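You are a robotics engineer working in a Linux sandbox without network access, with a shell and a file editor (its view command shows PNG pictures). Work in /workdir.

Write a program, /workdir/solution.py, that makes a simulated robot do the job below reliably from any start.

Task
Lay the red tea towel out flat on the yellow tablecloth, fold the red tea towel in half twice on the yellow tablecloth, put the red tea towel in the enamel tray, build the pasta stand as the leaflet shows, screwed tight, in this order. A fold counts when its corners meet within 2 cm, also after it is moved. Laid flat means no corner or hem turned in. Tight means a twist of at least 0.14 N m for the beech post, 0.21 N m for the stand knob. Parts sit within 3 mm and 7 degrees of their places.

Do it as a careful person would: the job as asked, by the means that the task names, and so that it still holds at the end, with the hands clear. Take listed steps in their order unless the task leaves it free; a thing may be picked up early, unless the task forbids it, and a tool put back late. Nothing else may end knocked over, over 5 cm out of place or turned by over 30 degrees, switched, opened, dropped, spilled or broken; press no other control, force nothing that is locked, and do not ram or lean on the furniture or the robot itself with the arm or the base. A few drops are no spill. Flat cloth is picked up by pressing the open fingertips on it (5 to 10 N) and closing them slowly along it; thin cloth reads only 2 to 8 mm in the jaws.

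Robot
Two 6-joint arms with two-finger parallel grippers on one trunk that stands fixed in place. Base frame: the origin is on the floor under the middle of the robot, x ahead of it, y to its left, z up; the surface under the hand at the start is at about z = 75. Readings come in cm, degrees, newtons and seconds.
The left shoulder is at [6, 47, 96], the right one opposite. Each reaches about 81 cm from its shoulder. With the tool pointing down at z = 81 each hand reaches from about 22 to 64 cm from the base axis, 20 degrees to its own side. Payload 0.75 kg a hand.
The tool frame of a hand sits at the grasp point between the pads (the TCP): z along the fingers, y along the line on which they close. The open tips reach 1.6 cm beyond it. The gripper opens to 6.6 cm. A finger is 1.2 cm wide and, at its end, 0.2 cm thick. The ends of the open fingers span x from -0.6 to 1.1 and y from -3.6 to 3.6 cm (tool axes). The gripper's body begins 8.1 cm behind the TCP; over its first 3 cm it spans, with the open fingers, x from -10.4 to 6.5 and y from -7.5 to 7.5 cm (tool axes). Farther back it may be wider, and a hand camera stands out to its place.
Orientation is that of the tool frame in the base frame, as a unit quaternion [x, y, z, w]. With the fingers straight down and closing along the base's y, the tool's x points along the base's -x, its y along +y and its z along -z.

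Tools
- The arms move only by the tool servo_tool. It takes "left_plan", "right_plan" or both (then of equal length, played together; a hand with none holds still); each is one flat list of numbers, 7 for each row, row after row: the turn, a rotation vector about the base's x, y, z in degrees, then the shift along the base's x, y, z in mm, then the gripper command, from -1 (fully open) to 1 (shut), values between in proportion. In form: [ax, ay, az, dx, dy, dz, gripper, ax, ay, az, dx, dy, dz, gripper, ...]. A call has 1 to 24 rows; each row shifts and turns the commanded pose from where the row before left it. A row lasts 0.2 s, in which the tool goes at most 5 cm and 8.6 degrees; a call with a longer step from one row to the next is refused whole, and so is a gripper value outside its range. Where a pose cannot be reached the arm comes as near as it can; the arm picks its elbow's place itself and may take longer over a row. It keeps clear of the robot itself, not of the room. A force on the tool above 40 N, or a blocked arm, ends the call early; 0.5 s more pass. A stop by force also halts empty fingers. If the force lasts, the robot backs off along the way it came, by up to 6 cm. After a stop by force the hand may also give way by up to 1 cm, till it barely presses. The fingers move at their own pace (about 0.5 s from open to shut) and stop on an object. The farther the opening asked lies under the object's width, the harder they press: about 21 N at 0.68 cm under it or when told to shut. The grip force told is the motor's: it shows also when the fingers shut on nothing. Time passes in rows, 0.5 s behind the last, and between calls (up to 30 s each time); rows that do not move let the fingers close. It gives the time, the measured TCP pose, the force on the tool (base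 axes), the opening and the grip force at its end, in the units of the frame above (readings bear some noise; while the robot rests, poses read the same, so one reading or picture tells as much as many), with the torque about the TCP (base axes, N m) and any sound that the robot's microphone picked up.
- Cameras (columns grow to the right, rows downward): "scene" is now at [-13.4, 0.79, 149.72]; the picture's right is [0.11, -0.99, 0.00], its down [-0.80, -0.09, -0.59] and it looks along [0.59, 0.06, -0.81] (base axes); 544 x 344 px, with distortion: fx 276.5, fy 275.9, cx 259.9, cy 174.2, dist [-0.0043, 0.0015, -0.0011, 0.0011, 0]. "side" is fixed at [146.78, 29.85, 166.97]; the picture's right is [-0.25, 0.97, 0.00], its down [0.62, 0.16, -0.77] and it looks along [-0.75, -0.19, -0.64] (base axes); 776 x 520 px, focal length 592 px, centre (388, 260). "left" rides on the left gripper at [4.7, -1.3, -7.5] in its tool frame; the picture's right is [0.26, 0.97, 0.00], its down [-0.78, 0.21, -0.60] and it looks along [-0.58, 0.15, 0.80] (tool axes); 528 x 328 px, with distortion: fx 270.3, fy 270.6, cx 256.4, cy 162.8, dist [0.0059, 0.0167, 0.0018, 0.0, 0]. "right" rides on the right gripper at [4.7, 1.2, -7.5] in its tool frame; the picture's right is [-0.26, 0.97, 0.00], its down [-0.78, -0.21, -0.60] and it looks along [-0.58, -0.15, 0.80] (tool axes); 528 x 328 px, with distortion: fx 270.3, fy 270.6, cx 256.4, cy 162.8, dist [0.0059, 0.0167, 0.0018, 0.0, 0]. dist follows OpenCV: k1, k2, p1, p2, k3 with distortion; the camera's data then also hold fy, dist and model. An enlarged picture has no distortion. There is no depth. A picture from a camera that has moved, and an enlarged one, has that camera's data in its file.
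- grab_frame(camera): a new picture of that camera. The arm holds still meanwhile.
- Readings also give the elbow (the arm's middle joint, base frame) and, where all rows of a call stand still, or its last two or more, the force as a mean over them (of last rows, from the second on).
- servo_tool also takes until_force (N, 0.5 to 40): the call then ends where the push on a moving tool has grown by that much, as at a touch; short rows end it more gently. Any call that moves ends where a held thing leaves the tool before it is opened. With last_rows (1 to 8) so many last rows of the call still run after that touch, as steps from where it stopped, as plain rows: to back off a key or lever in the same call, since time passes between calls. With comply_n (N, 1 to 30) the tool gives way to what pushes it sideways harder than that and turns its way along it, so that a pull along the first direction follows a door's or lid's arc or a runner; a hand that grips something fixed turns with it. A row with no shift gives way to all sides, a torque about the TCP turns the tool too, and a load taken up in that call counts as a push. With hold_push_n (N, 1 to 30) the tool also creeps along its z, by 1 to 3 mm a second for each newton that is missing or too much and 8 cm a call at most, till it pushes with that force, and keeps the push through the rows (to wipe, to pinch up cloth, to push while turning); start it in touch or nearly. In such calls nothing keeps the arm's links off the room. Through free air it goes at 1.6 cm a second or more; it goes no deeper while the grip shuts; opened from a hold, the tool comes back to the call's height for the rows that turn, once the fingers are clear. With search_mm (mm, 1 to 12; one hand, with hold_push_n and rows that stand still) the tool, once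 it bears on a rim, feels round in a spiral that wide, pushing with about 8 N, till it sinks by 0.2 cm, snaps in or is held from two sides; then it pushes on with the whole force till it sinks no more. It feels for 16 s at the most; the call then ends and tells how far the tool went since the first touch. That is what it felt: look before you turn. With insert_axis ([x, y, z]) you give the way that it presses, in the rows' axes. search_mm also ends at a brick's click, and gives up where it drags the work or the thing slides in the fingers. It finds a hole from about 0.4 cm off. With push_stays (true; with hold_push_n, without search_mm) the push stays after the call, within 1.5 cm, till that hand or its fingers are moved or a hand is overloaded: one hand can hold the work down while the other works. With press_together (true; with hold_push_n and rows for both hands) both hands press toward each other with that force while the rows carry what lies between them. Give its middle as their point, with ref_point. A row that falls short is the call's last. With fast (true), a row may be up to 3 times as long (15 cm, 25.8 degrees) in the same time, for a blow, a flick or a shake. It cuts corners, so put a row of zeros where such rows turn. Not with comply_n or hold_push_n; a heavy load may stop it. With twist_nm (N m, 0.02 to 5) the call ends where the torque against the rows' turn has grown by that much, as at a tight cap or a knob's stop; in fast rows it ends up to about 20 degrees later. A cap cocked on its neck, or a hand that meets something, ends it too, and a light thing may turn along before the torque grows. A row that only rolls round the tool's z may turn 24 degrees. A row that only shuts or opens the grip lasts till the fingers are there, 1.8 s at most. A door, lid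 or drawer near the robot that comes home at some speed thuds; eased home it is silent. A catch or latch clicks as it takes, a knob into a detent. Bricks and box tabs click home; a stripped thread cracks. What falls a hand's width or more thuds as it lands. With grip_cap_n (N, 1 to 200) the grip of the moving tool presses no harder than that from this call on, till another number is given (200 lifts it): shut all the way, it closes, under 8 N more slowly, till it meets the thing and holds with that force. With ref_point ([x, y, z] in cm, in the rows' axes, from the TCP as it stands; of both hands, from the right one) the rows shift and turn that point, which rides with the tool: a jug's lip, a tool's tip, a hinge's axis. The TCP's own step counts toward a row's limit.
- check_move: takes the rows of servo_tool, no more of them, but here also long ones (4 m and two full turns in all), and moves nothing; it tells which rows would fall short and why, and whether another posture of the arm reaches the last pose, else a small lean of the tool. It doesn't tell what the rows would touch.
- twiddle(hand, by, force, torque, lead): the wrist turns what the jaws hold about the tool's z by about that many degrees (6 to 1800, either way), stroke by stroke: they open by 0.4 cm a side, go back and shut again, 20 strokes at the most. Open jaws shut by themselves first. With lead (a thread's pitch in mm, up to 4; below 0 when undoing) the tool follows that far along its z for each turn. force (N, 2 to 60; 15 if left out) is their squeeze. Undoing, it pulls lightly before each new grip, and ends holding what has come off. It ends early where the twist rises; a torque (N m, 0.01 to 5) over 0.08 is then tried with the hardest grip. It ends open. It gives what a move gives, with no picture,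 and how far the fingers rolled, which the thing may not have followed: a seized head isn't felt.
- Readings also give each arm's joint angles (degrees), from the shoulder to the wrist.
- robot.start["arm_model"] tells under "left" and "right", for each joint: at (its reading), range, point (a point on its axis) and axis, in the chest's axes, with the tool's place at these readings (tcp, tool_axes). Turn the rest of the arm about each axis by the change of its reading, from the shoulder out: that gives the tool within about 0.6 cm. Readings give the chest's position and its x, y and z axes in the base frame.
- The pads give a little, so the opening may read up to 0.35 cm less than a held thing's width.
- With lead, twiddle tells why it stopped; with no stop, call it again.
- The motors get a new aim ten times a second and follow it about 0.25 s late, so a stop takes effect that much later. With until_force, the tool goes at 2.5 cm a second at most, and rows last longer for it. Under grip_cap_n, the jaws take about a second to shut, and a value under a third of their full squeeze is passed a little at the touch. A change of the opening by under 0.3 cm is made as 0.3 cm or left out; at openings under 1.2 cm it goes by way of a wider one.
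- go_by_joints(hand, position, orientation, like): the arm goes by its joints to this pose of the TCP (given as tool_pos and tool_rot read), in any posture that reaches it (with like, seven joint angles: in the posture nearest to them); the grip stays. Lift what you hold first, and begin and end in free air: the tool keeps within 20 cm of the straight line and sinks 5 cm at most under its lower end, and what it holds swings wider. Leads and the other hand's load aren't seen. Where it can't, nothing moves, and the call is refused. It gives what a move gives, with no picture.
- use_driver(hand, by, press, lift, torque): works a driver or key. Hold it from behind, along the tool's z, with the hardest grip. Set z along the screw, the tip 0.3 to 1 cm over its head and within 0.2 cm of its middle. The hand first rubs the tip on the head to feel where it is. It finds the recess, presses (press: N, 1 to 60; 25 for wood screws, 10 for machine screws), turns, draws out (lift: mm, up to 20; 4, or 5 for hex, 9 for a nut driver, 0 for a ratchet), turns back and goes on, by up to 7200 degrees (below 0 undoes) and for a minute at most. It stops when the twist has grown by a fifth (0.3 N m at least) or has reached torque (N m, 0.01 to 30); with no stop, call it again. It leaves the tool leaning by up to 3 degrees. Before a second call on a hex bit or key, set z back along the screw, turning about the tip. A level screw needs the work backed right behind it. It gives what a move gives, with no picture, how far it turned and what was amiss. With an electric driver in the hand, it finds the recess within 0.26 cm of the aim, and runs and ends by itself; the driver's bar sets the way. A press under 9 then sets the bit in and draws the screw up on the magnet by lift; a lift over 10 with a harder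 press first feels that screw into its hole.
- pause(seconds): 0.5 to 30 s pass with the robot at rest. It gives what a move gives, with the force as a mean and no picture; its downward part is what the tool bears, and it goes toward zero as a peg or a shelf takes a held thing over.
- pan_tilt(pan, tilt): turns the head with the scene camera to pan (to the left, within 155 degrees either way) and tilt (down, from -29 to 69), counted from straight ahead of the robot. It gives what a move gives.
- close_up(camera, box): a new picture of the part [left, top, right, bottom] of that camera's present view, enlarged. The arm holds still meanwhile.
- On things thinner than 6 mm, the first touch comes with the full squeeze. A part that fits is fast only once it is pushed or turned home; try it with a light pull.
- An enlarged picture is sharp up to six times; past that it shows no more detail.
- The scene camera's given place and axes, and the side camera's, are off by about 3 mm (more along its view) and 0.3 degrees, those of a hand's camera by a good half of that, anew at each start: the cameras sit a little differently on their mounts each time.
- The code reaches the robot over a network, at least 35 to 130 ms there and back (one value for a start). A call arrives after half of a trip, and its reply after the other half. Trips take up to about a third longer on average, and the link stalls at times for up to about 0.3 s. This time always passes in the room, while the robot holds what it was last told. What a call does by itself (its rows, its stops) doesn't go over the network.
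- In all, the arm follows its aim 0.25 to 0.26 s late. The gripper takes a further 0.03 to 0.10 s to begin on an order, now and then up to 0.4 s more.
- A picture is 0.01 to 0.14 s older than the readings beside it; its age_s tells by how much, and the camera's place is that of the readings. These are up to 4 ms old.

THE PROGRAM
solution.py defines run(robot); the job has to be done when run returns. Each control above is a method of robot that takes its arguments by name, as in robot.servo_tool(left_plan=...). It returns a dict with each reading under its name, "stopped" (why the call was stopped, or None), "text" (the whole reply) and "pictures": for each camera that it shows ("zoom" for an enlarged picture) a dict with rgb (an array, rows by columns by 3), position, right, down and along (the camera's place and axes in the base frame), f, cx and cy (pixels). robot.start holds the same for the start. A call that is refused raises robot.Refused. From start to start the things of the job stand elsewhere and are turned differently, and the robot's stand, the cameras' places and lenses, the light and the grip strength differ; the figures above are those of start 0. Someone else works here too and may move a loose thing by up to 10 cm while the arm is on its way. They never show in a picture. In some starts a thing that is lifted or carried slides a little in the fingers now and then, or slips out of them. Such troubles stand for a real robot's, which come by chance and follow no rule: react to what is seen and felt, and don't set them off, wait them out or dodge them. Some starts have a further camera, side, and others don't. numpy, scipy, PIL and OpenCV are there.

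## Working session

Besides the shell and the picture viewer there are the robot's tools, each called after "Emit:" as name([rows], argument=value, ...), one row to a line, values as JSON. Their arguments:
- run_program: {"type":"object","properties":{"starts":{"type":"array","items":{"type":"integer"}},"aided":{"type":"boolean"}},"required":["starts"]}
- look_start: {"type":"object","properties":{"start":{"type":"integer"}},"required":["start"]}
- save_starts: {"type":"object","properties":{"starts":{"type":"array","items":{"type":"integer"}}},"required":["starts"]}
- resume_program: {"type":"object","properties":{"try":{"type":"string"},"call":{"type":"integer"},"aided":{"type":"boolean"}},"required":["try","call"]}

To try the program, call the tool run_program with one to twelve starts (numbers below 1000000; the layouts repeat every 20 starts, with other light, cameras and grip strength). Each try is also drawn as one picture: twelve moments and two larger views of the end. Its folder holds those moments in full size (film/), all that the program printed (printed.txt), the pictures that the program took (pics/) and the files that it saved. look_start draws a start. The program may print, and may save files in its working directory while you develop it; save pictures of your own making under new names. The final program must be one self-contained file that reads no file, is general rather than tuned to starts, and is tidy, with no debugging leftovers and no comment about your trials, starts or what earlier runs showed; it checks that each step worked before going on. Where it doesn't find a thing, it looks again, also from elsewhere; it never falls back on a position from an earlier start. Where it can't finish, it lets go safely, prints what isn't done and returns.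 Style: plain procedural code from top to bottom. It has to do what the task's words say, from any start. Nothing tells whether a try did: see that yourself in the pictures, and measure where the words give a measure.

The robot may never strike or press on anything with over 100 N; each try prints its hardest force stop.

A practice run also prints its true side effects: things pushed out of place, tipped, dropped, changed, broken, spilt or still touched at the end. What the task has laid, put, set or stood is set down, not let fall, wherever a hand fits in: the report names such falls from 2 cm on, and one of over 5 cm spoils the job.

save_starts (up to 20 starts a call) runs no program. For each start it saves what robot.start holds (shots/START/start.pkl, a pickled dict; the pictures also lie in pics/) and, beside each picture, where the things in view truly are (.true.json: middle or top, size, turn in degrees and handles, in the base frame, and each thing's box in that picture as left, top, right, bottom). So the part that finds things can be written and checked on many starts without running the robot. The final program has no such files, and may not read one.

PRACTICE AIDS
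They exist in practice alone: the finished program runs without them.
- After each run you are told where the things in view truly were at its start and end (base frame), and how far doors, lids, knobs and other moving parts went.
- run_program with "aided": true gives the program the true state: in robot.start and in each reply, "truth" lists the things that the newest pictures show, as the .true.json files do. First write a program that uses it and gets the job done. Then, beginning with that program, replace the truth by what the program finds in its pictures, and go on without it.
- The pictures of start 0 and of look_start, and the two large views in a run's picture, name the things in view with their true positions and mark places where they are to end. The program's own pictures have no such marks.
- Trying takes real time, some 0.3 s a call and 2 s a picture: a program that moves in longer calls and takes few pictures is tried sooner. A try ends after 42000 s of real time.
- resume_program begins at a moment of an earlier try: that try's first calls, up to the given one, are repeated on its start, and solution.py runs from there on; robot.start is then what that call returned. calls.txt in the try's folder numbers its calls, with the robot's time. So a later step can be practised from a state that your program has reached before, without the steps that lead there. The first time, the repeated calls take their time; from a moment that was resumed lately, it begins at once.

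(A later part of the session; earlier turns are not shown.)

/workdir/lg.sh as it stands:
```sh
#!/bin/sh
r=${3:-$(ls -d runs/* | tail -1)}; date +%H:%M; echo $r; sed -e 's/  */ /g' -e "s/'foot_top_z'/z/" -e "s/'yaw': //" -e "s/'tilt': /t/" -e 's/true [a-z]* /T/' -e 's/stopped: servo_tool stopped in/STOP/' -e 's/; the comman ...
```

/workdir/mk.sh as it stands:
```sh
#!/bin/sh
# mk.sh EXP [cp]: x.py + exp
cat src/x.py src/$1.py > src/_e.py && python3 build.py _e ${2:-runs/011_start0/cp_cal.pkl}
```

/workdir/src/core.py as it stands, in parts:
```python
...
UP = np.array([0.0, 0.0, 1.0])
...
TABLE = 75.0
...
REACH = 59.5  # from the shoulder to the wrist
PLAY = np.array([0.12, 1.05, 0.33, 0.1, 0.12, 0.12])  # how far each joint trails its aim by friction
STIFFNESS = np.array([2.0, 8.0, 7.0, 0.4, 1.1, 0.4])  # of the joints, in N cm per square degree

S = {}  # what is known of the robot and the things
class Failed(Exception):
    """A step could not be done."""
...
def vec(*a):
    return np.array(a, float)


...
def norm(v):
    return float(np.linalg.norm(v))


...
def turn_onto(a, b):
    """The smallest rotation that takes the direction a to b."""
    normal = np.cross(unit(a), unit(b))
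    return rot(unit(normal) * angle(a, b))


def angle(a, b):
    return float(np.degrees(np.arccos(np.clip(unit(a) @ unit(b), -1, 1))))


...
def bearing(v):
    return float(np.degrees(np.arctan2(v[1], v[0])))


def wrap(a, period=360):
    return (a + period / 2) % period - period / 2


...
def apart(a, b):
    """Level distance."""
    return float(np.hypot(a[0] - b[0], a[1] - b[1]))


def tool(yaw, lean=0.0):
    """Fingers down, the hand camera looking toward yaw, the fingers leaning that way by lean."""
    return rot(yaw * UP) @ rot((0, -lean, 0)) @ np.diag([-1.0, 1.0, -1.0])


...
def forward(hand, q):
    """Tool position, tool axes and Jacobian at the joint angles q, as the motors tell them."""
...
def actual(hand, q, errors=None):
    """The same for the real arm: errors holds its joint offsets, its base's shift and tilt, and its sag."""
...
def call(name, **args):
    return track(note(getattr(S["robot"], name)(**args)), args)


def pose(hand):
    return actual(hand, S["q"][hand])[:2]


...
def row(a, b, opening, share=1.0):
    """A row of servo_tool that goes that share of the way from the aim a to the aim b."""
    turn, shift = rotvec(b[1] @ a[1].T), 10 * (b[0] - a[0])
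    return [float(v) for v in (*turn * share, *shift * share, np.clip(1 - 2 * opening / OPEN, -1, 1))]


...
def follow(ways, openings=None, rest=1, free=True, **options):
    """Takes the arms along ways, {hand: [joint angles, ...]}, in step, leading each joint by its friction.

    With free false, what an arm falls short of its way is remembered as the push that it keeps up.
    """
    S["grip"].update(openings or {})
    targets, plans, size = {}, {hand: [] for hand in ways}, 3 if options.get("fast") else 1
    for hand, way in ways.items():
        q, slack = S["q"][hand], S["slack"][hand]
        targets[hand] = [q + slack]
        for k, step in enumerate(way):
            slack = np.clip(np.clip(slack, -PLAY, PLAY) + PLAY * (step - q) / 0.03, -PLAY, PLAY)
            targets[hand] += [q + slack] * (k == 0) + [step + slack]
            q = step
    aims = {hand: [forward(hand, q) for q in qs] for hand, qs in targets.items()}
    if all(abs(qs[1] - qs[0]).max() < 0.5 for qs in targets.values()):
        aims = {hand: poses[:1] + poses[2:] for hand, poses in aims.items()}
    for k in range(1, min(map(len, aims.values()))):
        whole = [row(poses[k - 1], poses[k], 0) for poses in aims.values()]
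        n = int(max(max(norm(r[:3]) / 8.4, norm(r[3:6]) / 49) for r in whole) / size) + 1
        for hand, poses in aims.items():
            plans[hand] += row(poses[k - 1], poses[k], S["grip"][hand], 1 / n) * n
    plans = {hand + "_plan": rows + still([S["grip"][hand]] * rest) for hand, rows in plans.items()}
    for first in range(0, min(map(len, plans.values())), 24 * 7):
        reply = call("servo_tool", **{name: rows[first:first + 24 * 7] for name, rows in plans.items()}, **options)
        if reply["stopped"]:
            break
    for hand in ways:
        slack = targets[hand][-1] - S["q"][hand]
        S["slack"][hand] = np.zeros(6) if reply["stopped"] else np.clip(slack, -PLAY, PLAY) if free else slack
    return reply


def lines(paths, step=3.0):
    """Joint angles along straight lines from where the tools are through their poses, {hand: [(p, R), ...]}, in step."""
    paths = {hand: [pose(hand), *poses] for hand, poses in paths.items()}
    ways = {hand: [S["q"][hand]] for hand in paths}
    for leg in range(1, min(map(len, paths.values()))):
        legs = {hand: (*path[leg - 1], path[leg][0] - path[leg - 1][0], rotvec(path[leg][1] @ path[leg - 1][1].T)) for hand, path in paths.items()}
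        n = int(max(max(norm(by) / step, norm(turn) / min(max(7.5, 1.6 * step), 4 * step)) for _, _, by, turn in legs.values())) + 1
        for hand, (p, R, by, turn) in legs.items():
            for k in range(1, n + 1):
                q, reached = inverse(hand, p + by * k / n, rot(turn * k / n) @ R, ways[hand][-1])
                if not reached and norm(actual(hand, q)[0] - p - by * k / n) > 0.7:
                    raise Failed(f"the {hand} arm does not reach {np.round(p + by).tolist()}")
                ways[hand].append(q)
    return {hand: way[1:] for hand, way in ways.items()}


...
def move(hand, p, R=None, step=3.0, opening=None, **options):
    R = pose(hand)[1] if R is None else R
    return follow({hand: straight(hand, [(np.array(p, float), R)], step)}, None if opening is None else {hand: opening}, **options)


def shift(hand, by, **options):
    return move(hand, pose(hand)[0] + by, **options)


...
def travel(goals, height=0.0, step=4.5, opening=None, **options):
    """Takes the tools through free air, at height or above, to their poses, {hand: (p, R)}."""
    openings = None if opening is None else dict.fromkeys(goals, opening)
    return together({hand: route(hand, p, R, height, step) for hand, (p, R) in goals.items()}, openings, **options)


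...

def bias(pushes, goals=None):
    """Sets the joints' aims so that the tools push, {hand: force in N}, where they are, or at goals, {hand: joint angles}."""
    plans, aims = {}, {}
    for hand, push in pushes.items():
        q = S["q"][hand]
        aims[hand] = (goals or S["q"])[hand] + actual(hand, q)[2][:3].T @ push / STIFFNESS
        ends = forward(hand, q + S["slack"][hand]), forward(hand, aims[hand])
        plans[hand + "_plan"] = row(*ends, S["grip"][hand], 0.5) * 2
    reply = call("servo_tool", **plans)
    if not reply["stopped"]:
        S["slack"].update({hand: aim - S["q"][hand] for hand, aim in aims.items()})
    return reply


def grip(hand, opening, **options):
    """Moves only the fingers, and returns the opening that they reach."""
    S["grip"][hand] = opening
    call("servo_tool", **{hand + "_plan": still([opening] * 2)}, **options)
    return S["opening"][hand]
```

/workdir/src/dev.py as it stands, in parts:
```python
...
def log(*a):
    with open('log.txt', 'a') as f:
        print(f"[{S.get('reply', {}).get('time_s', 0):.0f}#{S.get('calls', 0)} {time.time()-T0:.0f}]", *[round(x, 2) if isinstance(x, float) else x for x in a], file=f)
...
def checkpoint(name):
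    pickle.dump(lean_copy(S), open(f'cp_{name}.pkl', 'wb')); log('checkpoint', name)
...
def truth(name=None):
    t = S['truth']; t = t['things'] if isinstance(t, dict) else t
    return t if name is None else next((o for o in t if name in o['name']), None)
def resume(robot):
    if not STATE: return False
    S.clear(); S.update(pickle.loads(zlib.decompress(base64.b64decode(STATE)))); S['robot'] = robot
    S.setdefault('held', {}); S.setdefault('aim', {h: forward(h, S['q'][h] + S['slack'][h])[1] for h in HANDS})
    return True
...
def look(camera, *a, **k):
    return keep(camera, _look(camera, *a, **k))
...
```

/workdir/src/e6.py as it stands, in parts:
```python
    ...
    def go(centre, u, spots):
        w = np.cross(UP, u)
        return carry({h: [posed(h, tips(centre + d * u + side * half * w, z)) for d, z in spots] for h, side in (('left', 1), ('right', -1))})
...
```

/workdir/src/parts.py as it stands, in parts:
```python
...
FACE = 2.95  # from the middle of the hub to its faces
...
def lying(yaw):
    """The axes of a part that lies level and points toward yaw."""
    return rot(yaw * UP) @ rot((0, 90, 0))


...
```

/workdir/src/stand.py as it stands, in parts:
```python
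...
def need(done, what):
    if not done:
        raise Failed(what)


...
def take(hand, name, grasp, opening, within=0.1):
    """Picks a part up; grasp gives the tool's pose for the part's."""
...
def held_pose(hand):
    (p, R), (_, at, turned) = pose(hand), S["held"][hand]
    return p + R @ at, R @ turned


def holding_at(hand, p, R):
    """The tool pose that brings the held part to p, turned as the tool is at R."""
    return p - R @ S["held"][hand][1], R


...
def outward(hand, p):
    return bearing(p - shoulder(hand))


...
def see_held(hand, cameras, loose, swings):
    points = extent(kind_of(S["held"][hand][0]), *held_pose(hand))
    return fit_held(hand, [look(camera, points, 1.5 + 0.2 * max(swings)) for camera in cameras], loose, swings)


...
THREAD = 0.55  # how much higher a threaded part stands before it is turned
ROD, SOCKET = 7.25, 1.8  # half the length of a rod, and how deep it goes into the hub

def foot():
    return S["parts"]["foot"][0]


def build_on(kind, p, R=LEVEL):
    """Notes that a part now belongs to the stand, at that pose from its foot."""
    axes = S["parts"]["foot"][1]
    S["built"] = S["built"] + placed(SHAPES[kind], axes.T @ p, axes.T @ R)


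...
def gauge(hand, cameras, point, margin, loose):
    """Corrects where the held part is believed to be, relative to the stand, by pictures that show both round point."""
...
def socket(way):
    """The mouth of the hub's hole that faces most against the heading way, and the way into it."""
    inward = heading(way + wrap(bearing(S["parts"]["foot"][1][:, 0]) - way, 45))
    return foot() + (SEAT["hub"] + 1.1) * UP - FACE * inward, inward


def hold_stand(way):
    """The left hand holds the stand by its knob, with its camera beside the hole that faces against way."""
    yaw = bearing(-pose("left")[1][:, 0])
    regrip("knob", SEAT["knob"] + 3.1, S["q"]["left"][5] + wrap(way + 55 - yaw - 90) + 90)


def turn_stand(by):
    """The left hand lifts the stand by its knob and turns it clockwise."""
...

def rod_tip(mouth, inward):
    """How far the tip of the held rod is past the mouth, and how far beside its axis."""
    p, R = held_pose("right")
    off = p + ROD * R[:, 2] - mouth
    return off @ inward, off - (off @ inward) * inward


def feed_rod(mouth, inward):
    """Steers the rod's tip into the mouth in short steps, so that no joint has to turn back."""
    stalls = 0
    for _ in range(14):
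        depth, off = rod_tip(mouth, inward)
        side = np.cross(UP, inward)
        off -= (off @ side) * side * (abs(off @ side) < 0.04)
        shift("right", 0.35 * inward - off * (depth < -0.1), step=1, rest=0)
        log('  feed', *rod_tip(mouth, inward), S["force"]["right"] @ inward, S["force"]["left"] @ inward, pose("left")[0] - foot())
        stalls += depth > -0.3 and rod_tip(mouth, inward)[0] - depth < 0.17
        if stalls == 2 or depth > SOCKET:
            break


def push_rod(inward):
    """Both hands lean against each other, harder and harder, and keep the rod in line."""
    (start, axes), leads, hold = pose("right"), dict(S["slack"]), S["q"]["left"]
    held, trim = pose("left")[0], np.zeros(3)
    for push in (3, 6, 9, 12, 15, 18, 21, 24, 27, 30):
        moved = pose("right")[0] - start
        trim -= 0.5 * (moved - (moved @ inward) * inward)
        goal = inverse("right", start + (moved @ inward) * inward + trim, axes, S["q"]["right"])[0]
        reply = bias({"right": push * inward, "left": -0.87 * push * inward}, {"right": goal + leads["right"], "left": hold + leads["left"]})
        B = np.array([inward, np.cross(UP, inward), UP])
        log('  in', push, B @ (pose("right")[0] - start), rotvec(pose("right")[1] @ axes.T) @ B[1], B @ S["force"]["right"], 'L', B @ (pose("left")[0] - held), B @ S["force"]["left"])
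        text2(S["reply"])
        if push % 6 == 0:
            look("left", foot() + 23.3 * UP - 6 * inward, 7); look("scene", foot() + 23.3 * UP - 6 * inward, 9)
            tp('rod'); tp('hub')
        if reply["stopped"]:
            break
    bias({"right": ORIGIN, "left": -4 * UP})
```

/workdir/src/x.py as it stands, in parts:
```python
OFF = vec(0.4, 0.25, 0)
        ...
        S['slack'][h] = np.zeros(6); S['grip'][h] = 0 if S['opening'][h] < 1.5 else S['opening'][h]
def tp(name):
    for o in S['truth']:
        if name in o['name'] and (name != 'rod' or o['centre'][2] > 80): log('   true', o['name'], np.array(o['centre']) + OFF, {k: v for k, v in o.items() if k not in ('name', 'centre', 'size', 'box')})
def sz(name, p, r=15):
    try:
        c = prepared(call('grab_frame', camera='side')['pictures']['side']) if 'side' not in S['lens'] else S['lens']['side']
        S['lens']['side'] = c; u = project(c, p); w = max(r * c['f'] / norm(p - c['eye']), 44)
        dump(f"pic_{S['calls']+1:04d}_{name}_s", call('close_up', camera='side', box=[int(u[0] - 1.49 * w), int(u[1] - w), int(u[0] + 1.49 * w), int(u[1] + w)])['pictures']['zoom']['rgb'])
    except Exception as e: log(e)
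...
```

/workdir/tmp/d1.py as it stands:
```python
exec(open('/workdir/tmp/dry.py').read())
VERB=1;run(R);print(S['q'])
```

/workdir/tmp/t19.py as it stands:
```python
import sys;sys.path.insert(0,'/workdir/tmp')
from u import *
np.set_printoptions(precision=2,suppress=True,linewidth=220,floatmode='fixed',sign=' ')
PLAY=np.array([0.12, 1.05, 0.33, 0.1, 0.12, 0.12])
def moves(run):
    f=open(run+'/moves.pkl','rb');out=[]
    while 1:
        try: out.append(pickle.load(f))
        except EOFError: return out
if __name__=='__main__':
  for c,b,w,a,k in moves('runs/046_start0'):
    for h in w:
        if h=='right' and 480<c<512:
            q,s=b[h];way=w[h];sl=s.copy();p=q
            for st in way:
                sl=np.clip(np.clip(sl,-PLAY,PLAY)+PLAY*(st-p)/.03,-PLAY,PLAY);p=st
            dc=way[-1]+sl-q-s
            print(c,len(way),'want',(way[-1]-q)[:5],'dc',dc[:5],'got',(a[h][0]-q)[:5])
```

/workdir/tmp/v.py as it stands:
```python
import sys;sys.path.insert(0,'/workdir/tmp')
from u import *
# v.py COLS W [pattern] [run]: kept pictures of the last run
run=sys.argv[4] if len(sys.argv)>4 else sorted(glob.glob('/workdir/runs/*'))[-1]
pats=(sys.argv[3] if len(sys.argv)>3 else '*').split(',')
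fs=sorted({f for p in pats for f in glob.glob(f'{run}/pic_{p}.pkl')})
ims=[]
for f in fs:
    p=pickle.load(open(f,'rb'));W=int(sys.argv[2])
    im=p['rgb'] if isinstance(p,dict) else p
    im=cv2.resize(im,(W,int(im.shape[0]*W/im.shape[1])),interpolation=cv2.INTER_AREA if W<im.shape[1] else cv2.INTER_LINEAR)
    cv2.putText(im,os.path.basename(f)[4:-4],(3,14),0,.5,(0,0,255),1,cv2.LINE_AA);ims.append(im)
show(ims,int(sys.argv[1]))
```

View /workdir/tmp/m.png

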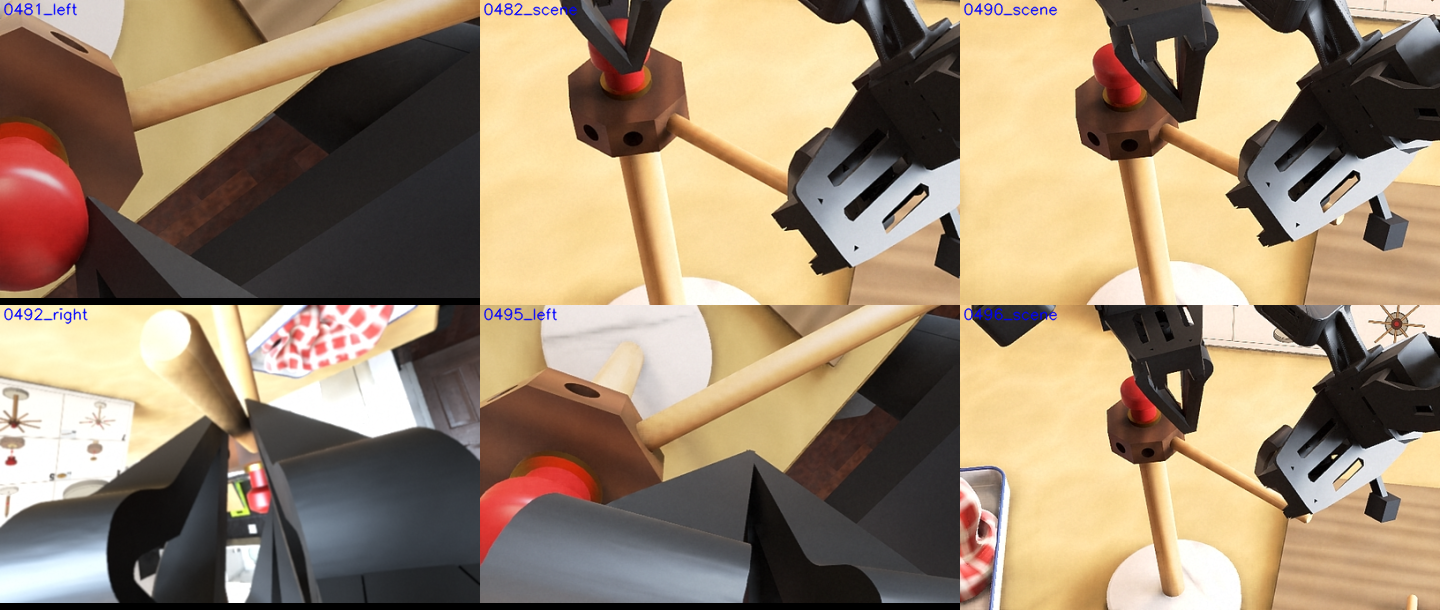

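```bash
cd /workdir
python3 - <<'E'
s=open('src/stand.py').read()
a=s.index('def rod_tip(')
s=s[:a]+'''def rod_tip(mouth, inward):
    """How far the tip of the held rod is past the mouth, and how far beside its axis."""
    p, R = held_pose("right")
    off = p + ROD * R[:, 2] - mouth
    return off @ inward, off - (off @ inward) * inward


def aim_rod(tip, axis, **options):
    """Moves the held rod's tip to a point, and turns the rod along axis."""
    R = turn_onto(held_pose("right")[1][:, 2], axis) @ pose("right")[1]
    move("right", *holding_at("right", tip - ROD * axis, R), **options)


def feed_rod(mouth, inward):
    """Steers the rod into the hole in short steps, so that no joint has to turn back, and tells whether it went in."""
    side, knob = np.cross(UP, inward), pose("left")[0]
    for _ in range(16):
        (depth, off), axis = rod_tip(mouth, inward), held_pose("right")[1][:, 2]
        yielded = (pose("left")[0] - knob) @ inward
        log('  feed', depth, off @ side, off[2], angle(axis, inward), S["force"]["right"] @ inward, S["force"]["left"] @ inward, yielded)
        if yielded > 0.12 or depth > SOCKET + 0.25 or -0.45 < depth < 0 and norm(off) > 0.2:
            break
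        kept = off if depth > -0.1 else (off @ side) * side * (abs(off @ side) < 0.04)
        step = 0.7 if 0.4 < depth < SOCKET - 0.7 else 0.35
        aim_rod(mouth + (depth + step) * inward + kept, inward if depth < -1 and angle(axis, inward) > 0.8 else axis, step=0.4, rest=0)
    return depth - yielded > SOCKET - 0.5


def fetch_rod(name, way):
    """The right hand takes a rod near its back end, with slanted fingers, and brings it before the hub."""
    p, R = S["parts"][name]
    S["parts"][name] = p, lying(wrap(bearing(R[:, 2]) - outward("right", p), 180) + outward("right", p))

    def grasp(p, R):
        axes = tool(bearing(R[:, 2]), 43)
        return p - 3.5 * R[:, 2] - axes @ vec(0.3, 0, 0.9), axes

    take("right", name, grasp, 2.8, 0.15)
    mouth, inward = socket(way)
    travel({"right": holding_at("right", mouth - (ROD + 4.5) * inward, tool(bearing(inward), 43))}, TABLE + 16, 4)
    need(see_held("right", ["scene"], (0.4, 0.1, 0.3, 0.5, 4, 0.5), (0, 8, -8, 16, -16, 24, -24, 32, -32)), "the rod is not in the right hand")


def insert_rod(way):
    """The right hand slides its rod into the hub, which the left hand holds, and lets go."""
    mouth, inward = socket(way)
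    for _ in range(5):
        aim_rod(mouth - 1.8 * inward, inward, step=1.2)
        need(gauge("right", ("scene", "left"), mouth - 3 * inward, 7, (0.3, 0.3, 0.3, 1.5, 1.5, 1.5)), "the rod is not seen at the hub")
        mouth, inward = socket(way)
        if feed_rod(mouth, inward):
            look("scene", mouth - 6 * inward, 9); tp('rod'); tp('hub')
            S["held"].pop("right")
            grip("right", 2.0)
            grip("right", 3.5)
            look("scene", mouth - 6 * inward, 9); tp('rod'); tp('hub')
            shift("right", 4 * UP - 6 * inward, step=2, rest=0)
            build_on("rod", mouth + (SOCKET - ROD) * inward - foot(), lying(bearing(inward)))
            look("scene", mouth - 6 * inward, 9); tp('rod'); tp('hub')
            return
        aim_rod(mouth - 4.5 * inward, inward, step=1.2)
    raise Failed("a rod does not go into the hub")
'''
s=s.replace("ROD, SOCKET = 7.25, 1.8","ROD, SOCKET = 7.25, 1.75")
open('src/stand.py','w').write(s)
s=open('src/x.py').read()
a=s.index('def tp(');b=s.index('def sz(')
s=s[:a]+'''def tp(name):
    if name == 'rod':
        h = truth('hub'); rods = [o for o in S['truth'] if 'rod' in o['name'] and o['centre'][2] > 80]
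        return h and log('   rods', *[f"{bearing(vec(*o['centre']) - h['centre']):.0f}:{ROD + FACE - apart(o['centre'], h['centre']):.2f}/{o['tilt']}" for o in rods])
    for o in S['truth']:
        if name in o['name']: log('   true', o['name'], np.array(o['centre']) + OFF, {k: v for k, v in o.items() if k not in ('name', 'centre', 'size', 'box')})
'''+s[b:]
open('src/x.py','w').write(s)
s=open('src/core.py').read()
s=s.replace("STIFFNESS = np.array([2.0, 8.0, 7.0, 0.4, 1.1, 0.4])","STIFFNESS = np.array([3.0, 10.0, 10.0, 0.7, 2.0, 0.7])")
open('src/core.py','w').write(s)
E
cat > src/s9.py <<'E'

def run(robot):
    resume(robot); way = outward('right', foot()); mouth, inward = socket(way); S['hs'] = ['left']
    aim_rod(mouth - 4.5 * inward, inward, step=1.2)
    insert_rod(way)
    for k, by in enumerate((90, 90, 90, 45)):
        turn_stand(by + wrap(bearing(S['parts']['foot'][1][:, 0]) - way, 45)); hold_stand(way); tp('rod'); tp('hub'); checkpoint('t%d' % k)
        fetch_rod(min((n for n in S['parts'] if 'rod' in n), key=lambda n: S['parts'][n][0][1]), way)
        insert_rod(way)
    checkpoint('r5')
E
./mk.sh s9 runs/047_start0/cp_aimed.pkl && python3 tmp/d1.py | tail -12
```

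```text
call 465
right 19 maxstep 13.0 lo [  59.   -4.   87. -102.   32.   -1.] hi [ 62.  23. 142.   1.  42. 156.] [33.1  5.7 97.8]
right 5 maxstep 4.0 lo [62. 19. 65.  1. 39. -1.] hi [62. 33. 80.  1. 40. -1.] [ 33.3   6.2 101.8]
right 17 maxstep 11.0 lo [ 62.   6.  80. -74.  39.  -1.] hi [ 72.  19. 139.   1.  48. 136.] [ 28.6 -21.3  81.7]
right 19 maxstep 11.0 lo [ 62.   1.  87. -92.  32.  -1.] hi [ 63.  25. 135.   1.  45. 148.] [33.1  5.7 97.8]
right 5 maxstep 4.0 lo [62. 19. 65.  1. 39. -1.] hi [62. 33. 80.  1. 40. -1.] [ 33.3   6.2 101.8]
right 16 maxstep 11.0 lo [ 62.  11.  80. -69.  39.  -1.] hi [ 74.  19. 131.   1.  49. 131.] [ 28.6 -17.5  81.7]
right 19 maxstep 9.0 lo [ 62.   7.  87. -83.  32.  -1.] hi [ 66.  28. 127.   1.  48. 141.] [33.1  5.7 97.8]
right 5 maxstep 4.0 lo [62. 19. 65.  1. 39. -1.] hi [62. 33. 80.  1. 40. -1.] [ 33.3   6.2 101.8]
right 16 maxstep 10.0 lo [ 62.  15.  80. -65.  39.  -1.] hi [ 76.  21. 123.   1.  50. 127.] [ 28.6 -13.7  81.7]
right 19 maxstep 9.0 lo [ 62.  12.  87. -76.  32.  -1.] hi [ 68.  31. 119.   1.  51. 134.] [33.1  5.7 97.8]
right 5 maxstep 4.0 lo [62. 19. 65.  1. 39. -1.] hi [62. 33. 80.  1. 40. -1.] [ 33.3   6.2 101.8]
{'left': array([ 35.39,  14.02,  77.59,   2.95,  87.85, 151.19]), 'right': array([62.44, 19.42, 79.71,  0.99, 39.06, -1.24])}
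```

Emit:
resume_program(try="047_start0", call=465, aided=true)

```text
start 0: the program crashed; ended at 746 s after 93 calls; force stops 0; side effects: stand rod is still touched; stand knob is still touched; picture: runs/049_start0/film.png
truly, at the start (base frame, cm): red tea towel middle [46.5, 27.4, 76.0], its own corners [[29.7, 34.5, 75.1], [28.4, 21.3, 75.1], [63.8, 21.8, 75.1], [61.5, 36.3, 75.1]], 51% lying open; yellow tablecloth top [58.6, 16.1, 75.0], turned -90.0 degrees; towel tray top [39.6, 48.6, 75.4], turned -75.0 degrees; marble foot middle [50.1, 3.1, 77.6], turned -90.0 degrees; walnut hub middle [34.6, 5.1, 77.0], turned -90.0 degrees; brass washer middle [49.1, -12.9, 76.9], turned -90.0 degrees; drying rod middle [36.1, -2.4, 77.1], turned -90.0 degrees; drying rod middle [36.1, -6.2, 77.1], turned -90.0 degrees; drying rod middle [36.1, -10.0, 77.1], turned -90.0 degrees; drying rod middle [36.1, -13.8, 77.1], turned -90.0 degrees; drying rod middle [36.1, -17.6, 77.1], turned -90.0 degrees; drying rod middle [36.1, -21.4, 77.1], turned -90.0 degrees; drying rod middle [36.1, -25.2, 77.1], turned -90.0 degrees; drying rod middle [36.1, -29.0, 77.1], turned -90.0 degrees; beech post middle [55.6, -17.8, 77.7], turned 0.0 degrees; stand knob middle [49.1, -20.9, 77.4], turned -90.0 degrees
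truly, at the end (base frame, cm): red tea towel middle [39.1, 46.5, 78.1], its own corners [[37.5, 51.9, 75.5], [33.5, 44.3, 75.5], [46.5, 45.6, 75.5], [40.7, 50.4, 75.5]], 21% lying open; yellow tablecloth top [58.6, 16.1, 75.0], turned -90.0 degrees; towel tray top [39.6, 48.6, 75.4], turned -75.0 degrees; marble foot middle [40.1, 21.7, 76.8], turned 175.0 degrees; walnut hub middle [40.4, 21.8, 98.4], turned -119.0 degrees; brass washer middle [40.3, 21.8, 99.7], turned -82.0 degrees; drying rod middle [35.8, -2.1, 77.1], turned -90.0 degrees; drying rod middle [35.8, -5.9, 77.1], turned -90.0 degrees; drying rod middle [35.8, -9.7, 77.1], turned -90.0 degrees; drying rod middle [35.9, -13.5, 77.1], turned -90.0 degrees; drying rod middle [35.9, -17.3, 77.1], turned -90.0 degrees; drying rod middle [35.7, 10.9, 96.4], turned -27.0 degrees; drying rod middle [32.9, 26.0, 98.2], turned -119.0 degrees; drying rod middle [38.1, 30.1, 98.2], turned -165.0 degrees; beech post middle [40.3, 21.7, 89.1], turned 87.0 degrees; stand knob middle [40.4, 21.8, 101.4], turned 148.0 degrees
Traceback (most recent call last):
  File "solution.py", line 1722, in run
    insert_rod(way)
    ~~~~~~~~~~^^^^^
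  File "solution.py", line 1606, in insert_rod
    need(gauge("right", ("scene", "left"), mouth - 3 * inward, 7, (0.3, 0.3, 0.3, 1.5, 1.5, 1.5)), "the rod is not seen at the hub")
    ~~~~^^^^^^^^^^^^^^^^^^^^^^^^^^^^^^^^^^^^^^^^^^^^^^^^^^^^^^^^^^^^^^^^^^^^^^^^^^^^^^^^^^^^^^^^^^^^^^^^^^^^^^^^^^^^^^^^^^^^^^^^^^^^
  File "solution.py", line 1213, in need
    raise Failed(what)
<run_path>.Failed: the rod is not seen at the hub
```

```bash
cd /workdir && ./lg.sh 'reg \|Thub\|roll\|lifted\|checkp' 110
```

```text
12:07
runs/049_start0
644#469 held rod 7 [-5.75 -10.73 23.72] by [0.03 0.03 -0.] at [-2. 0.06 3.22] axis [-0.73 0. 0.68] tilt 89.22 
644#469 feed -1.97 0.15 0.52 0.79 -9.21 -0.14 0.0
647#470 feed -1.69 0.09 -0.09 0.42 -8.37 -0.83 0.0
648#471 feed -1.18 -0.07 0.16 0.77 -8.77 -0.49 0.0
649#472 feed -0.8 -0.08 0.02 0.75 -9.26 -0.06 0.0
649#473 feed -0.51 -0.02 -0.03 0.79 -8.76 0.03 0.0
650#474 feed -0.17 0.05 -0.01 0.76 -9.3 -0.37 0.0
651#475 feed 0.25 0.05 -0.08 0.75 -10.52 0.48 0.0
652#476 feed 0.64 0.05 -0.09 0.82 -9.21 -0.28 0.0
653#477 feed 1.36 0.02 -0.11 0.82 -10.11 0.53 0.0
654#478 feed 1.67 0.01 -0.14 0.82 -9.62 -0.68 0.0
654#479 feed 1.9 -0.01 -0.12 0.48 -19.77 1.88 0.23
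654#480 rods -118:1.61/91
657#483 rods -118:1.61/91
659#485 rods -118:1.61/92
666#490 lowered left [40.8 21.6 101.8] t-0.02 o2.81 F[0.9 1.1 9.3]
668#493 stand [41.12 21.75 75.01] [-0.06 0.2 0.01] -84.1 0.78
672#496 rods -175:1.57/92
676#498 spot rod 4 [36.16 -24.75 77.1] [-0.26 0.39 0.] [0. -0. 0.51] 0.94
683#504 take rod 4 [0.04 -0.02 0.09] [-0.19 -0.27 -0.16] [-0.86 -2.87 1.15] 0.86
687#506 held rod 4 [-8.74 -10.58 21.94] by [-0.15 0.05 0.16] at [-2.45 0.05 3.36] axis [-0.73 0. 0.69] tilt 91
689#509 held rod 4 [-7.52 -9.18 21.39] by [0.02 -0.1 0.21] at [-2.43 -0.05 3.57] axis [-0.73 -0. 0.69] tilt 91
689#509 feed -1.67 0.01 -2.07 2.02 -9.06 0.11 0.0
692#510 feed -1.22 -0.14 -0.2 0.14 -4.86 -1.47 0.01
693#511 feed -0.72 0.06 -1.38 1.11 -8.6 -0.77 -0.0
694#512 feed -0.3 0.08 -1.46 2.22 -7.48 -0.84 -0.02
698#516 held rod 4 [-7.98 -9.15 23.26] by [0. 0.01 -0.03] at [-2.43 -0.04 3.53] axis [-0.73 -0. 0.69] tilt 90.
698#516 feed -1.94 0.17 -0.05 0.55 -8.42 -0.63 0.0
699#517 feed -1.53 -0.1 -0.05 0.43 -9.05 -0.79 0.01
700#518 feed -1.14 -0.03 -0.11 0.49 -7.95 0.21 0.01
701#519 feed -0.83 -0.02 -0.14 0.49 -8.08 -0.15 0.01
702#520 feed -0.39 -0.1 0.01 0.42 -8.89 0.94 0.01
702#521 feed 0.05 -0.04 0.05 0.47 -10.23 0.63 0.01
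703#522 feed 0.44 -0.06 -0.01 0.49 -9.86 0.34 0.01
704#523 feed 1.3 -0.08 -0.08 0.53 -10.17 -0.62 0.01
705#524 feed 1.77 -0.07 -0.15 0.47 -13.7 0.69 0.03
706#525 feed 2.01 0.05 -0.28 0.53 -19.72 3.33 0.3
706#526 rods -131:1.70/91 -177:1.59/91
709#529 rods -131:1.70/91 -177:1.59/91
711#531 rods -132:1.63/92 -177:1.59/92
717#536 lowered left [40.6 21.6 101.1] t0.64 o2.81 F[0.4 -0.6 7.3]
720#539 stand [40.8 21.77 75.32] [-0.32 0.02 0.32] -162.4 0.29
728#545 rods 151:1.60/91 105:1.61/92
731#547 spot rod 5 [36.19 -20.98 77.1] [-0.23 0.35 0.] [0. -0. 0.55] 0.95
739#553 take rod 5 [0.11 0.02 -0.01] [-0.45 -0.09 -0.15] [-1.21 -3.23 3.24] 0.86
744#555 held rod 5 [-6.46 -12.4 22.03] by [-0.06 0.02 0.19] at [-2.44 0.02 3.49] axis [-0.72 0. 0.69] tilt 92.
  File "solution.py", line 1606, in insert_rod
    need(gauge("right", ("scene", "left"), mouth - 3 * inward, 7, (0.3, 0.3, 0.3, 1.5, 1.5, 1.5)), "the rod is not seen at the hub")
    ~~~~^^^^^^^^^^^^^^^^^^^^^^^^^^^^^^^^^^^^^^^^^^^^^^^^^^^^^^^^^^^^^^^^^^^^^^^^^^^^^^^^^^^^^^^^^^^^^^^^^^^^^^^^^^^^^^^^^^^^^^^^^^^^
  File "solution.py", line 1213, in need
    raise Failed(what)
```

```bash
cd /workdir && ./lg.sh 'feed\|rods\|spot\|take\|held' 160 | sed -n '3,60p'; python3 tmp/v.py 3 480 '0485*,0493*,0531*,0539*,0557*,0558*'
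```

```text
644#468 reg scene [-0.03 0.01 0.2] 17.54 0.95
644#469 reg left [0.01 0. 0.06] 17.56 0.78
654#480 Thub [41.4 21.75 98.3] {18.0, t0, z: [97.2, 99.5]}
657#483 Thub [41.3 21.65 98.3] {18.0, t0, z: [97.2, 99.4]}
659#485 Thub [41.3 21.65 98.3] {18.0, t0, z: [97.2, 99.4]}
661#487 lifted left [41.2 21.5 101.9] t0.59 o2.92 F[-0.7 -0.2 -2.2]
663#488 roll 89.72 88.96 [-0.11, -0.05, 0.09] [2.3 -0.5 -2.3] [41.1 21.76 103.56] [-0.42 -0.69 0.] 2.81
666#490 lowered left [40.8 21.6 101.8] t-0.02 o2.81 F[0.9 1.1 9.3]
668#492 roll -90.19 -89.55 [-0.05, -0.11, 0.03] [-1.1 -0.6 -0.1] [41.02 21.64 103.22] [-0.09 -0.09 0.] 4.54
668#493 stand [41.12 21.75 75.01] [-0.06 0.2 0.01] -84.1 0.78
672#496 Thub [41.2 21.85 98.3] {-39.0, t0, z: [97.2, 99.4]}
672#496 checkpoint t0
689#508 reg scene [-0.11 0.01 0.19] -85.48 0.81
689#509 reg left [-0.1 0.01 0.06] -85.03 0.76
698#515 reg scene [-0.08 0.02 0.16] -85.78 0.79
698#516 reg left [-0.1 -0.01 0.04] -85.45 0.75
706#526 Thub [41.3 21.95 98.4] {-41.0, t1, z: [97.2, 99.5]}
709#529 Thub [41.2 21.85 98.3] {-41.0, t0, z: [97.2, 99.5]}
711#531 Thub [41.2 21.85 98.3] {-41.0, t0, z: [97.2, 99.5]}
713#533 lifted left [41.1 21.7 101.6] t0.68 o2.81 F[-6.5 3.2 -13.]
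715#534 roll 76.56 76.17 [-0.13, -0.14, 0.01] [-4.9 2.6 -10.6] [40.98 22.06 103.26] [-0.26 -0.9 0.] 2.81
717#536 lowered left [40.6 21.6 101.1] t0.64 o2.81 F[0.4 -0.6 7.3]
720#538 roll -77.39 -76.82 [0.08, 0.1, -0.02] [2. -1.3 2.3] [40.92 21.78 102.69] [0.08 -0.82 0.] 4.5
720#539 stand [40.8 21.77 75.32] [-0.32 0.02 0.32] -162.4 0.29
728#545 Thub [40.8 22.05 98.4] {-119.0, t1, z: [97.2, 99.6]}
728#545 checkpoint t1
745#557 reg scene [-0.25 0.39 0.07] -163.54 0.81
745#558 reg left [-0.12 0.11 -0.13] -162.68 0.31
  File "solution.py", line 1606, in insert_rod
    need(gauge("right", ("scene", "left"), mouth - 3 * inward, 7, (0.3, 0.3, 0.3, 1.5, 1.5, 1.5)), "the rod is not seen at the hub")
    ~~~~^^^^^^^^^^^^^^^^^^^^^^^^^^^^^^^^^^^^^^^^^^^^^^^^^^^^^^^^^^^^^^^^^^^^^^^^^^^^^^^^^^^^^^^^^^^^^^^^^^^^^^^^^^^^^^^^^^^^^^^^^^^^
  File "solution.py", line 1213, in need
    raise Failed(what)
```

View /workdir/tmp/m.png

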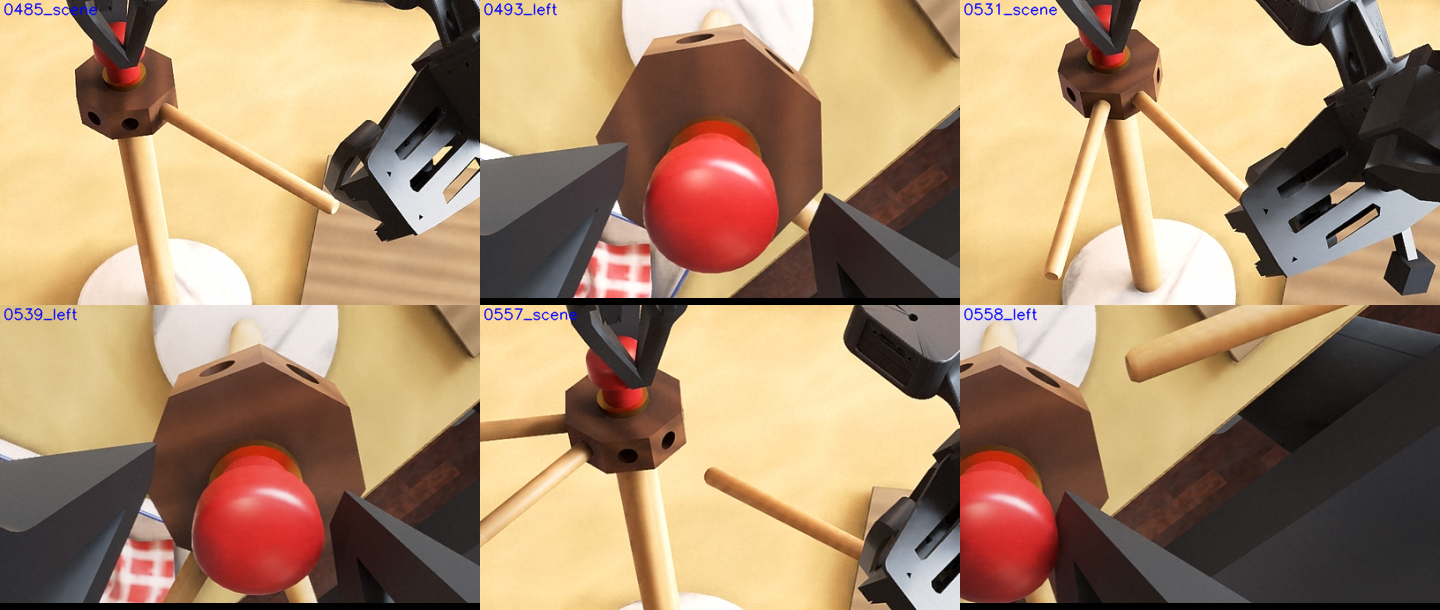

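```bash
cd /workdir && cat > tmp/t23.py <<'E'
import sys;sys.path.insert(0,'/workdir/tmp')
from t19 import *
for c,b,w,a,k in moves(sys.argv[1]):
    for h in w:
        if h==sys.argv[2] and int(sys.argv[3])<=c<=int(sys.argv[4]):
            q,s=b[h];way=w[h];sl=s.copy();p=q
            for st in way:
                sl=np.clip(np.clip(sl,-PLAY,PLAY)+PLAY*(st-p)/.03,-PLAY,PLAY);p=st
            dc=way[-1]+sl-q-s
            print(c,len(way),'want',(way[-1]-q)[:5],'dc',dc[:5],'miss',(a[h][0]-way[-1])[:5],'sl',a[h][1][[1,2,4]])
E
python3 tmp/t23.py runs/049_start0 right 503 519 | sed 's/  */ /g'; python3 tmp/t23.py runs/049_start0 right 552 557 | sed 's/  */ /g'
```

```text
503 1 want [ 0.47 0.00 0.00 0.00 0.46] dc [ 0.47 0.00 0.00 0.00 0.46] miss [-0.33 -0.01 -0.02 -0.27 -0.50] sl [ 0.65 -0.19 0.12]
505 14 want [ 11.10 -0.61 -58.65 78.57 -1.62] dc [ 11.10 -0.21 -58.79 78.57 -1.86] miss [-0.41 2.37 -1.67 1.06 -0.17] sl [-1.05 0.33 0.05]
507 2 want [-0.71 1.97 -5.12 1.20 1.52] dc [-0.95 4.07 -5.78 1.40 1.59] miss [-0.10 1.30 0.56 0.50 -0.89] sl [-0.25 -0.33 0.12]
510 5 want [ 0.78 -0.21 -2.65 -1.92 2.49] dc [ 0.92 -1.01 -2.65 -1.92 2.49] miss [-0.15 0.26 -0.17 -0.02 0.07] sl [-1.05 -0.16 0.05]
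511 2 want [ 0.00 0.70 -1.56 0.40 0.79] dc [ 0.00 2.80 -1.73 0.58 0.87] miss [ 0.03 1.33 -0.34 0.04 -0.03] sl [-0.28 0.01 0.12]
512 4 want [-0.20 0.10 -2.85 1.36 2.47] dc [-0.41 1.44 -3.19 1.40 2.47] miss [ 0.03 1.32 -0.36 0.12 0.25] sl [-0.27 0.03 -0.12]
513 4 want [ 1.92 -9.42 14.56 -5.96 -5.80] dc [ 2.16 -10.21 14.85 -6.04 -5.80] miss [-0.04 1.02 0.10 0.09 0.02] sl [-1.05 0.23 -0.12]
514 3 want [-1.05 4.00 -8.22 2.12 2.53] dc [-1.29 6.10 -8.78 2.32 2.77] miss [ 0.07 -0.08 0.13 0.47 -0.03] sl [ 1.05 -0.33 0.12]
517 1 want [-0.34 0.51 -0.95 0.52 0.26] dc [-0.34 0.51 -0.95 0.72 0.26] miss [-0.09 0.07 -0.02 -0.02 -0.07] sl [ 0.98 -0.31 0.12]
518 1 want [-0.04 0.73 -1.32 0.32 0.52] dc [-0.13 0.80 -1.33 0.32 0.52] miss [-0.05 0.12 -0.03 -0.02 -0.04] sl [ 0.93 -0.30 0.12]
519 1 want [-0.15 0.64 -1.28 0.43 0.53] dc [-0.20 0.76 -1.32 0.43 0.53] miss [ 0.05 -0.00 0.27 -0.23 -0.20] sl [ 1.05 -0.33 0.12]
552 1 want [ 0.16 0.00 0.00 0.77 0.53] dc [ 0.37 0.00 0.00 0.77 0.53] miss [ 0.10 0.04 -0.14 0.73 -0.12] sl [ 0.79 -0.05 0.12]
554 18 want [ -1.46 -5.39 -47.76 93.11 -7.93] dc [ -1.60 -5.13 -48.03 93.31 -8.17] miss [-0.19 2.19 -2.01 1.82 1.34] sl [-1.05 0.33 -0.12]
556 2 want [-0.21 2.23 -4.60 0.37 -0.06] dc [-0.40 4.33 -5.26 0.57 -0.06] miss [-0.37 2.08 -0.58 0.72 -0.03] sl [-1.03 0.25 -0.09]
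```

```bash
cd /workdir
cp src/stand.py tmp/stand_old.py && python3 - <<'E'
s=open('src/core.py').read()
old=s[s.index('    targets, plans, size = {}'):s.index('    aims = {hand: [forward')]
new='''    targets, runs, plans, size = {}, {}, {hand: [] for hand in ways}, 3 if options.get("fast") else 1
    for hand, way in ways.items():
        q, slack, run = S["q"][hand], S["slack"][hand], np.zeros(6)
        targets[hand] = [q + slack]
        for k, step in enumerate(way):
            slack = np.clip(np.clip(slack, -PLAY, PLAY) + PLAY * (step - q) / 0.03, -PLAY, PLAY)
            targets[hand] += [q + slack] * (k == 0) + [step + slack]
            q, run = step, run * (run * (step - q) >= 0) + step - q
        runs[hand] = run
'''
s=s.replace(old,new)
old=s[s.index('    for hand in ways:\n        slack = targets[hand][-1]'):s.index('def lines(')]
new='''    for hand, run in runs.items():
        slack = targets[hand][-1] - S["q"][hand]
        followed = (abs(run) > 0.7) | ((S["q"][hand] - ways[hand][-1] + run) * np.sign(run) > 0.1) & (abs(run) > 0.03)
        if not reply["stopped"]:
            S["slack"][hand] = np.where(followed, PLAY * np.sign(run), np.clip(slack, -PLAY, PLAY)) if free else slack
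    return reply


'''
s=s.replace(old,new)
s=s.replace("PLAY = np.array([0.12, 1.05, 0.33, 0.1, 0.12, 0.12])","PLAY = np.array([0.13, 1.05, 0.36, 0.1, 0.14, 0.12])")
a=s.index('def bias(');b=s.index('def grip(')
s=s[:a]+'''def bias(hand, push):
    """Takes the lead out of the joints and sets their aims so that the tool pushes with that force where it is."""
    q = S["q"][hand]
    aim = q + actual(hand, q)[2][:3].T @ push / STIFFNESS
    rows = row(forward(hand, q + S["slack"][hand]), forward(hand, aim), S["grip"][hand])
    if not call("servo_tool", **{hand + "_plan": rows})["stopped"]:
        S["slack"][hand] = aim - S["q"][hand]


'''+s[b:]
open('src/core.py','w').write(s)
E
sed -i 's/^PLAY=np.array.*/PLAY=np.array([0.13, 1.05, 0.36, 0.1, 0.14, 0.12])/' tmp/t19.py
./lg.sh 'reg \|roll -\|stand \[' 170 runs/046_start0 | sed -n '1,62p'
```

```text
12:09
runs/046_start0
365#274 spot knob [49.31 -20.36 75.9] [-0.25 0.43 0.] [0. 0. -0.] 0.89
373#281 take knob [-0. -0.04 -0.07] [-0.55 0.17 -0.41] [-5.06 -3.03 1.2] 2.88
382#286 down [-0.15 -0.16 -0.01] [3.8 6.1 9.1]
395#292 spot knob [34.76 5.22 75.9] [-0.01 0.05 -0.] [0. -0. 0.] 0.96
405#300 take knob [-0. -0.05 0.] [0.27 0.05 0.03] [-2.59 3.92 1.32] 2.81
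414#305 held knob [0.32 -0.41 26.82] by [0.02 -0.01 0.2] at [0.23 -0.01 3.29] axis [0. 0. -1.] tilt 1.08 0.65
418#309 held knob [-0.06 -0.02 26.24] by [0.02 0.02 -0.07] at [0.25 0.01 3.22] axis [0. 0. -1.] tilt 0.15 0.67
423#310 down left [42. 20.9 102.1] t-0.26 o2.81 F[8.2 -4.8 4.1]
423#313 held knob [-0.03 0.02 25.45] by [-0.02 -0.03 0.02] at [0.23 -0.02 3.25] axis [0. 0. -1.] tilt 0.27 0.71
423#313 Tknob [42.3 20.95 102.] {-5.0, t0, z: [100.4, 103.5]}
430#314 checkpoint k1
444#324 roll 320 319.7 [0.35, 0.03, 0.02] [-0.9 1.6 0.4] [41.93 21.56 102.77] [-0.26 -1.58 0.] 2.77
444#325 Tknob [42.3 21.45 102.1] {34.0, t2, z: [100.5, 103.7]}
444#325 Tfoot [41.8 20.85 76.9] {-131.0, t2, z: [75.0, 78.8]}
459#334 roll 320 319.9 [0.06, 0.21, 0.01] [-1.6 0.6 0.] [41.73 21.27 102.97] [-0.59 -0.68 0.] 2.84
459#335 Tknob [41.9 21.25 102.] {74.0, t1, z: [100.4, 103.6]}
459#335 Tfoot [41.4 21.05 76.8] {-161.0, t1, z: [75.0, 78.7]}
474#344 roll 320 319.09 [0.12, 0.16, 0.01] [-4.8 2.2 0.] [41.68 21.36 103.09] [-0.41 -0.98 0.] 2.81
474#345 Tknob [41.4 21.45 101.9] {116.0, t2, z: [100.3, 103.5]}
474#345 Tfoot [40.7 21.15 76.9] {154.0, t2, z: [74.9, 78.8]}
490#355 roll 320 319.82 [-0.02, 0.05, 0.08] [-1.6 1.3 -0.5] [41.95 21.56 102.89] [-0.08 -0.31 0.] 2.7
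490#356 Tknob [41.3 21.75 102.2] {-178.0, t5, z: [100.4, 103.9]}
490#356 Tfoot [42.8 19.95 77.3] {93.0, t5, z: [74.8, 79.8]}
506#365 roll 320 319.8 [0.06, 0.25, 0.05] [-4.4 1.6 -1.1] [41.74 21. 103.7] [0.16 -0.46 0.] 2.48
506#366 Tknob [43.5 20.55 102.1] {-105.0, t5, z: [100.3, 103.8]}
506#366 Tfoot [41.3 20.45 77.2] {74.0, t5, z: [74.8, 79.6]}
522#375 roll 320 319.37 [0.02, 0.01, 0.05] [-4.4 1.4 0.4] [42.17 21.54 102.89] [-0.46 -1.23 0.] 2.81
522#376 Tknob [42.2 21.55 101.6] {-58.0, t1, z: [100.0, 103.2]}
522#376 Tfoot [42. 21.15 76.8] {29.0, t1, z: [75.0, 78.6]}
537#384 roll 320 319.3 [0.0, 0.09, 0.02] [-5.5 3. -0.9] [41.29 21.45 103.2] [-0.16 -0.91 0.] 2.84
537#385 Tknob [41.6 21.35 101.6] {-19.0, t2, z: [100.0, 103.2]}
537#385 Tfoot [41.1 20.85 76.9] {19.0, t2, z: [74.9, 78.8]}
553#395 roll 320 319.73 [0.11, 0.2, 0.04] [0.1 0.3 0.2] [41.6 21.95 102.7] [-0.61 -1.42 0.] 2.84
553#396 Tknob [41.8 21.95 101.4] {23.0, t1, z: [99.9, 103.0]}
553#396 Tfoot [41.7 21.65 76.8] {-24.0, t1, z: [75.0, 78.6]}
566#405 STOP row 3 (left hand): the torque grew by the amount asked
566#405 roll 320 42.51 [-0.15, -0.24, -0.12] [-3. 1.8 0.] [41.47 21.35 103.13] [0.51 1.05 0.] 2.81
566#406 Tknob [41.7 21.65 101.4] {-20.0, t0, z: [99.8, 102.9]}
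566#406 Tfoot [41.7 21.65 76.7] {-23.0, t0, z: [75.0, 78.4]}
569#408 roll 117.96 117.48 [-0.11, -0.15, -0.01] [-5.5 3.7 -2.1] [41.45 21.42 103.42] [0.46 -0.38 0.] 4.5
574#413 Tfoot [41.7 21.65 76.7] {-23.0, t0, z: [75.0, 78.4]}
574#413 Tpost [41.7 21.65 89.1] {-106.0, t0, z: [77.2, 100.9]}
574#413 Tknob [41.7 21.65 101.4] {-19.0, t0, z: [99.8, 102.9]}
575#414 pressed left [41.6 21.7 101.3] t0.22 o2.81 F[0.8 -0.6 13.5]
582#415 STOP row 17 (left hand): the torque grew by the amount asked
582#415 roll 36 21.21 [0.01, -0.09, -0.08] [-0.5 -0.6 3.9] [41.79 21.36 102.75] [0.52 0.96 0.] 2.81
582#415 | left_contact_force: [-0.5, -0.6, 3.9] left_moment: [0.01, -0.09, -0.08] left_opening: 2.81 left_grasp_force: 21.1 stops so far: 1 stopped in row 17 (left hand):
582#416 Tfoot [41.7 21.65 76.7] {-23.0, t0, z: [75.0, 78.4]}
582#416 Tpost [41.7 21.65 89.1] {-111.0, t0, z: [77.2, 100.9]}
582#416 Tknob [41.7 21.65 101.4] {-35.0, t0, z: [99.8, 102.9]}
582#416 checkpoint knob
594#426 STOP row 6 (left hand): the torque grew by the amount asked
594#426 roll 30 4.88 [0.01, 0.07, -0.14] [1.6 -1.4 1.9] [41.66 22.02 102.85] [-0.8 -1.23 0.] 2.81
594#426 probe 0.12 True
594#427 Tknob [41.6 21.85 101.4] {-41.0, t0, z: [99.8, 102.9]}
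594#427 Tpost [41.6 21.85 89.1] {-116.0, t0, z: [77.2, 100.9]}
594#427 Tfoot [41.6 21.85 76.7] {-28.0, t0, z: [75.0, 78.4]}
602#434 STOP row 6 (left hand): the torque grew by the amount asked
602#434 roll 30 5.64 [0.07, 0.1, 0.03] [2.4 -1.5 2.9] [41.47 22.08 102.61] [0. -0.48 0.] 2.81
602#434 probe 0.18 True
```

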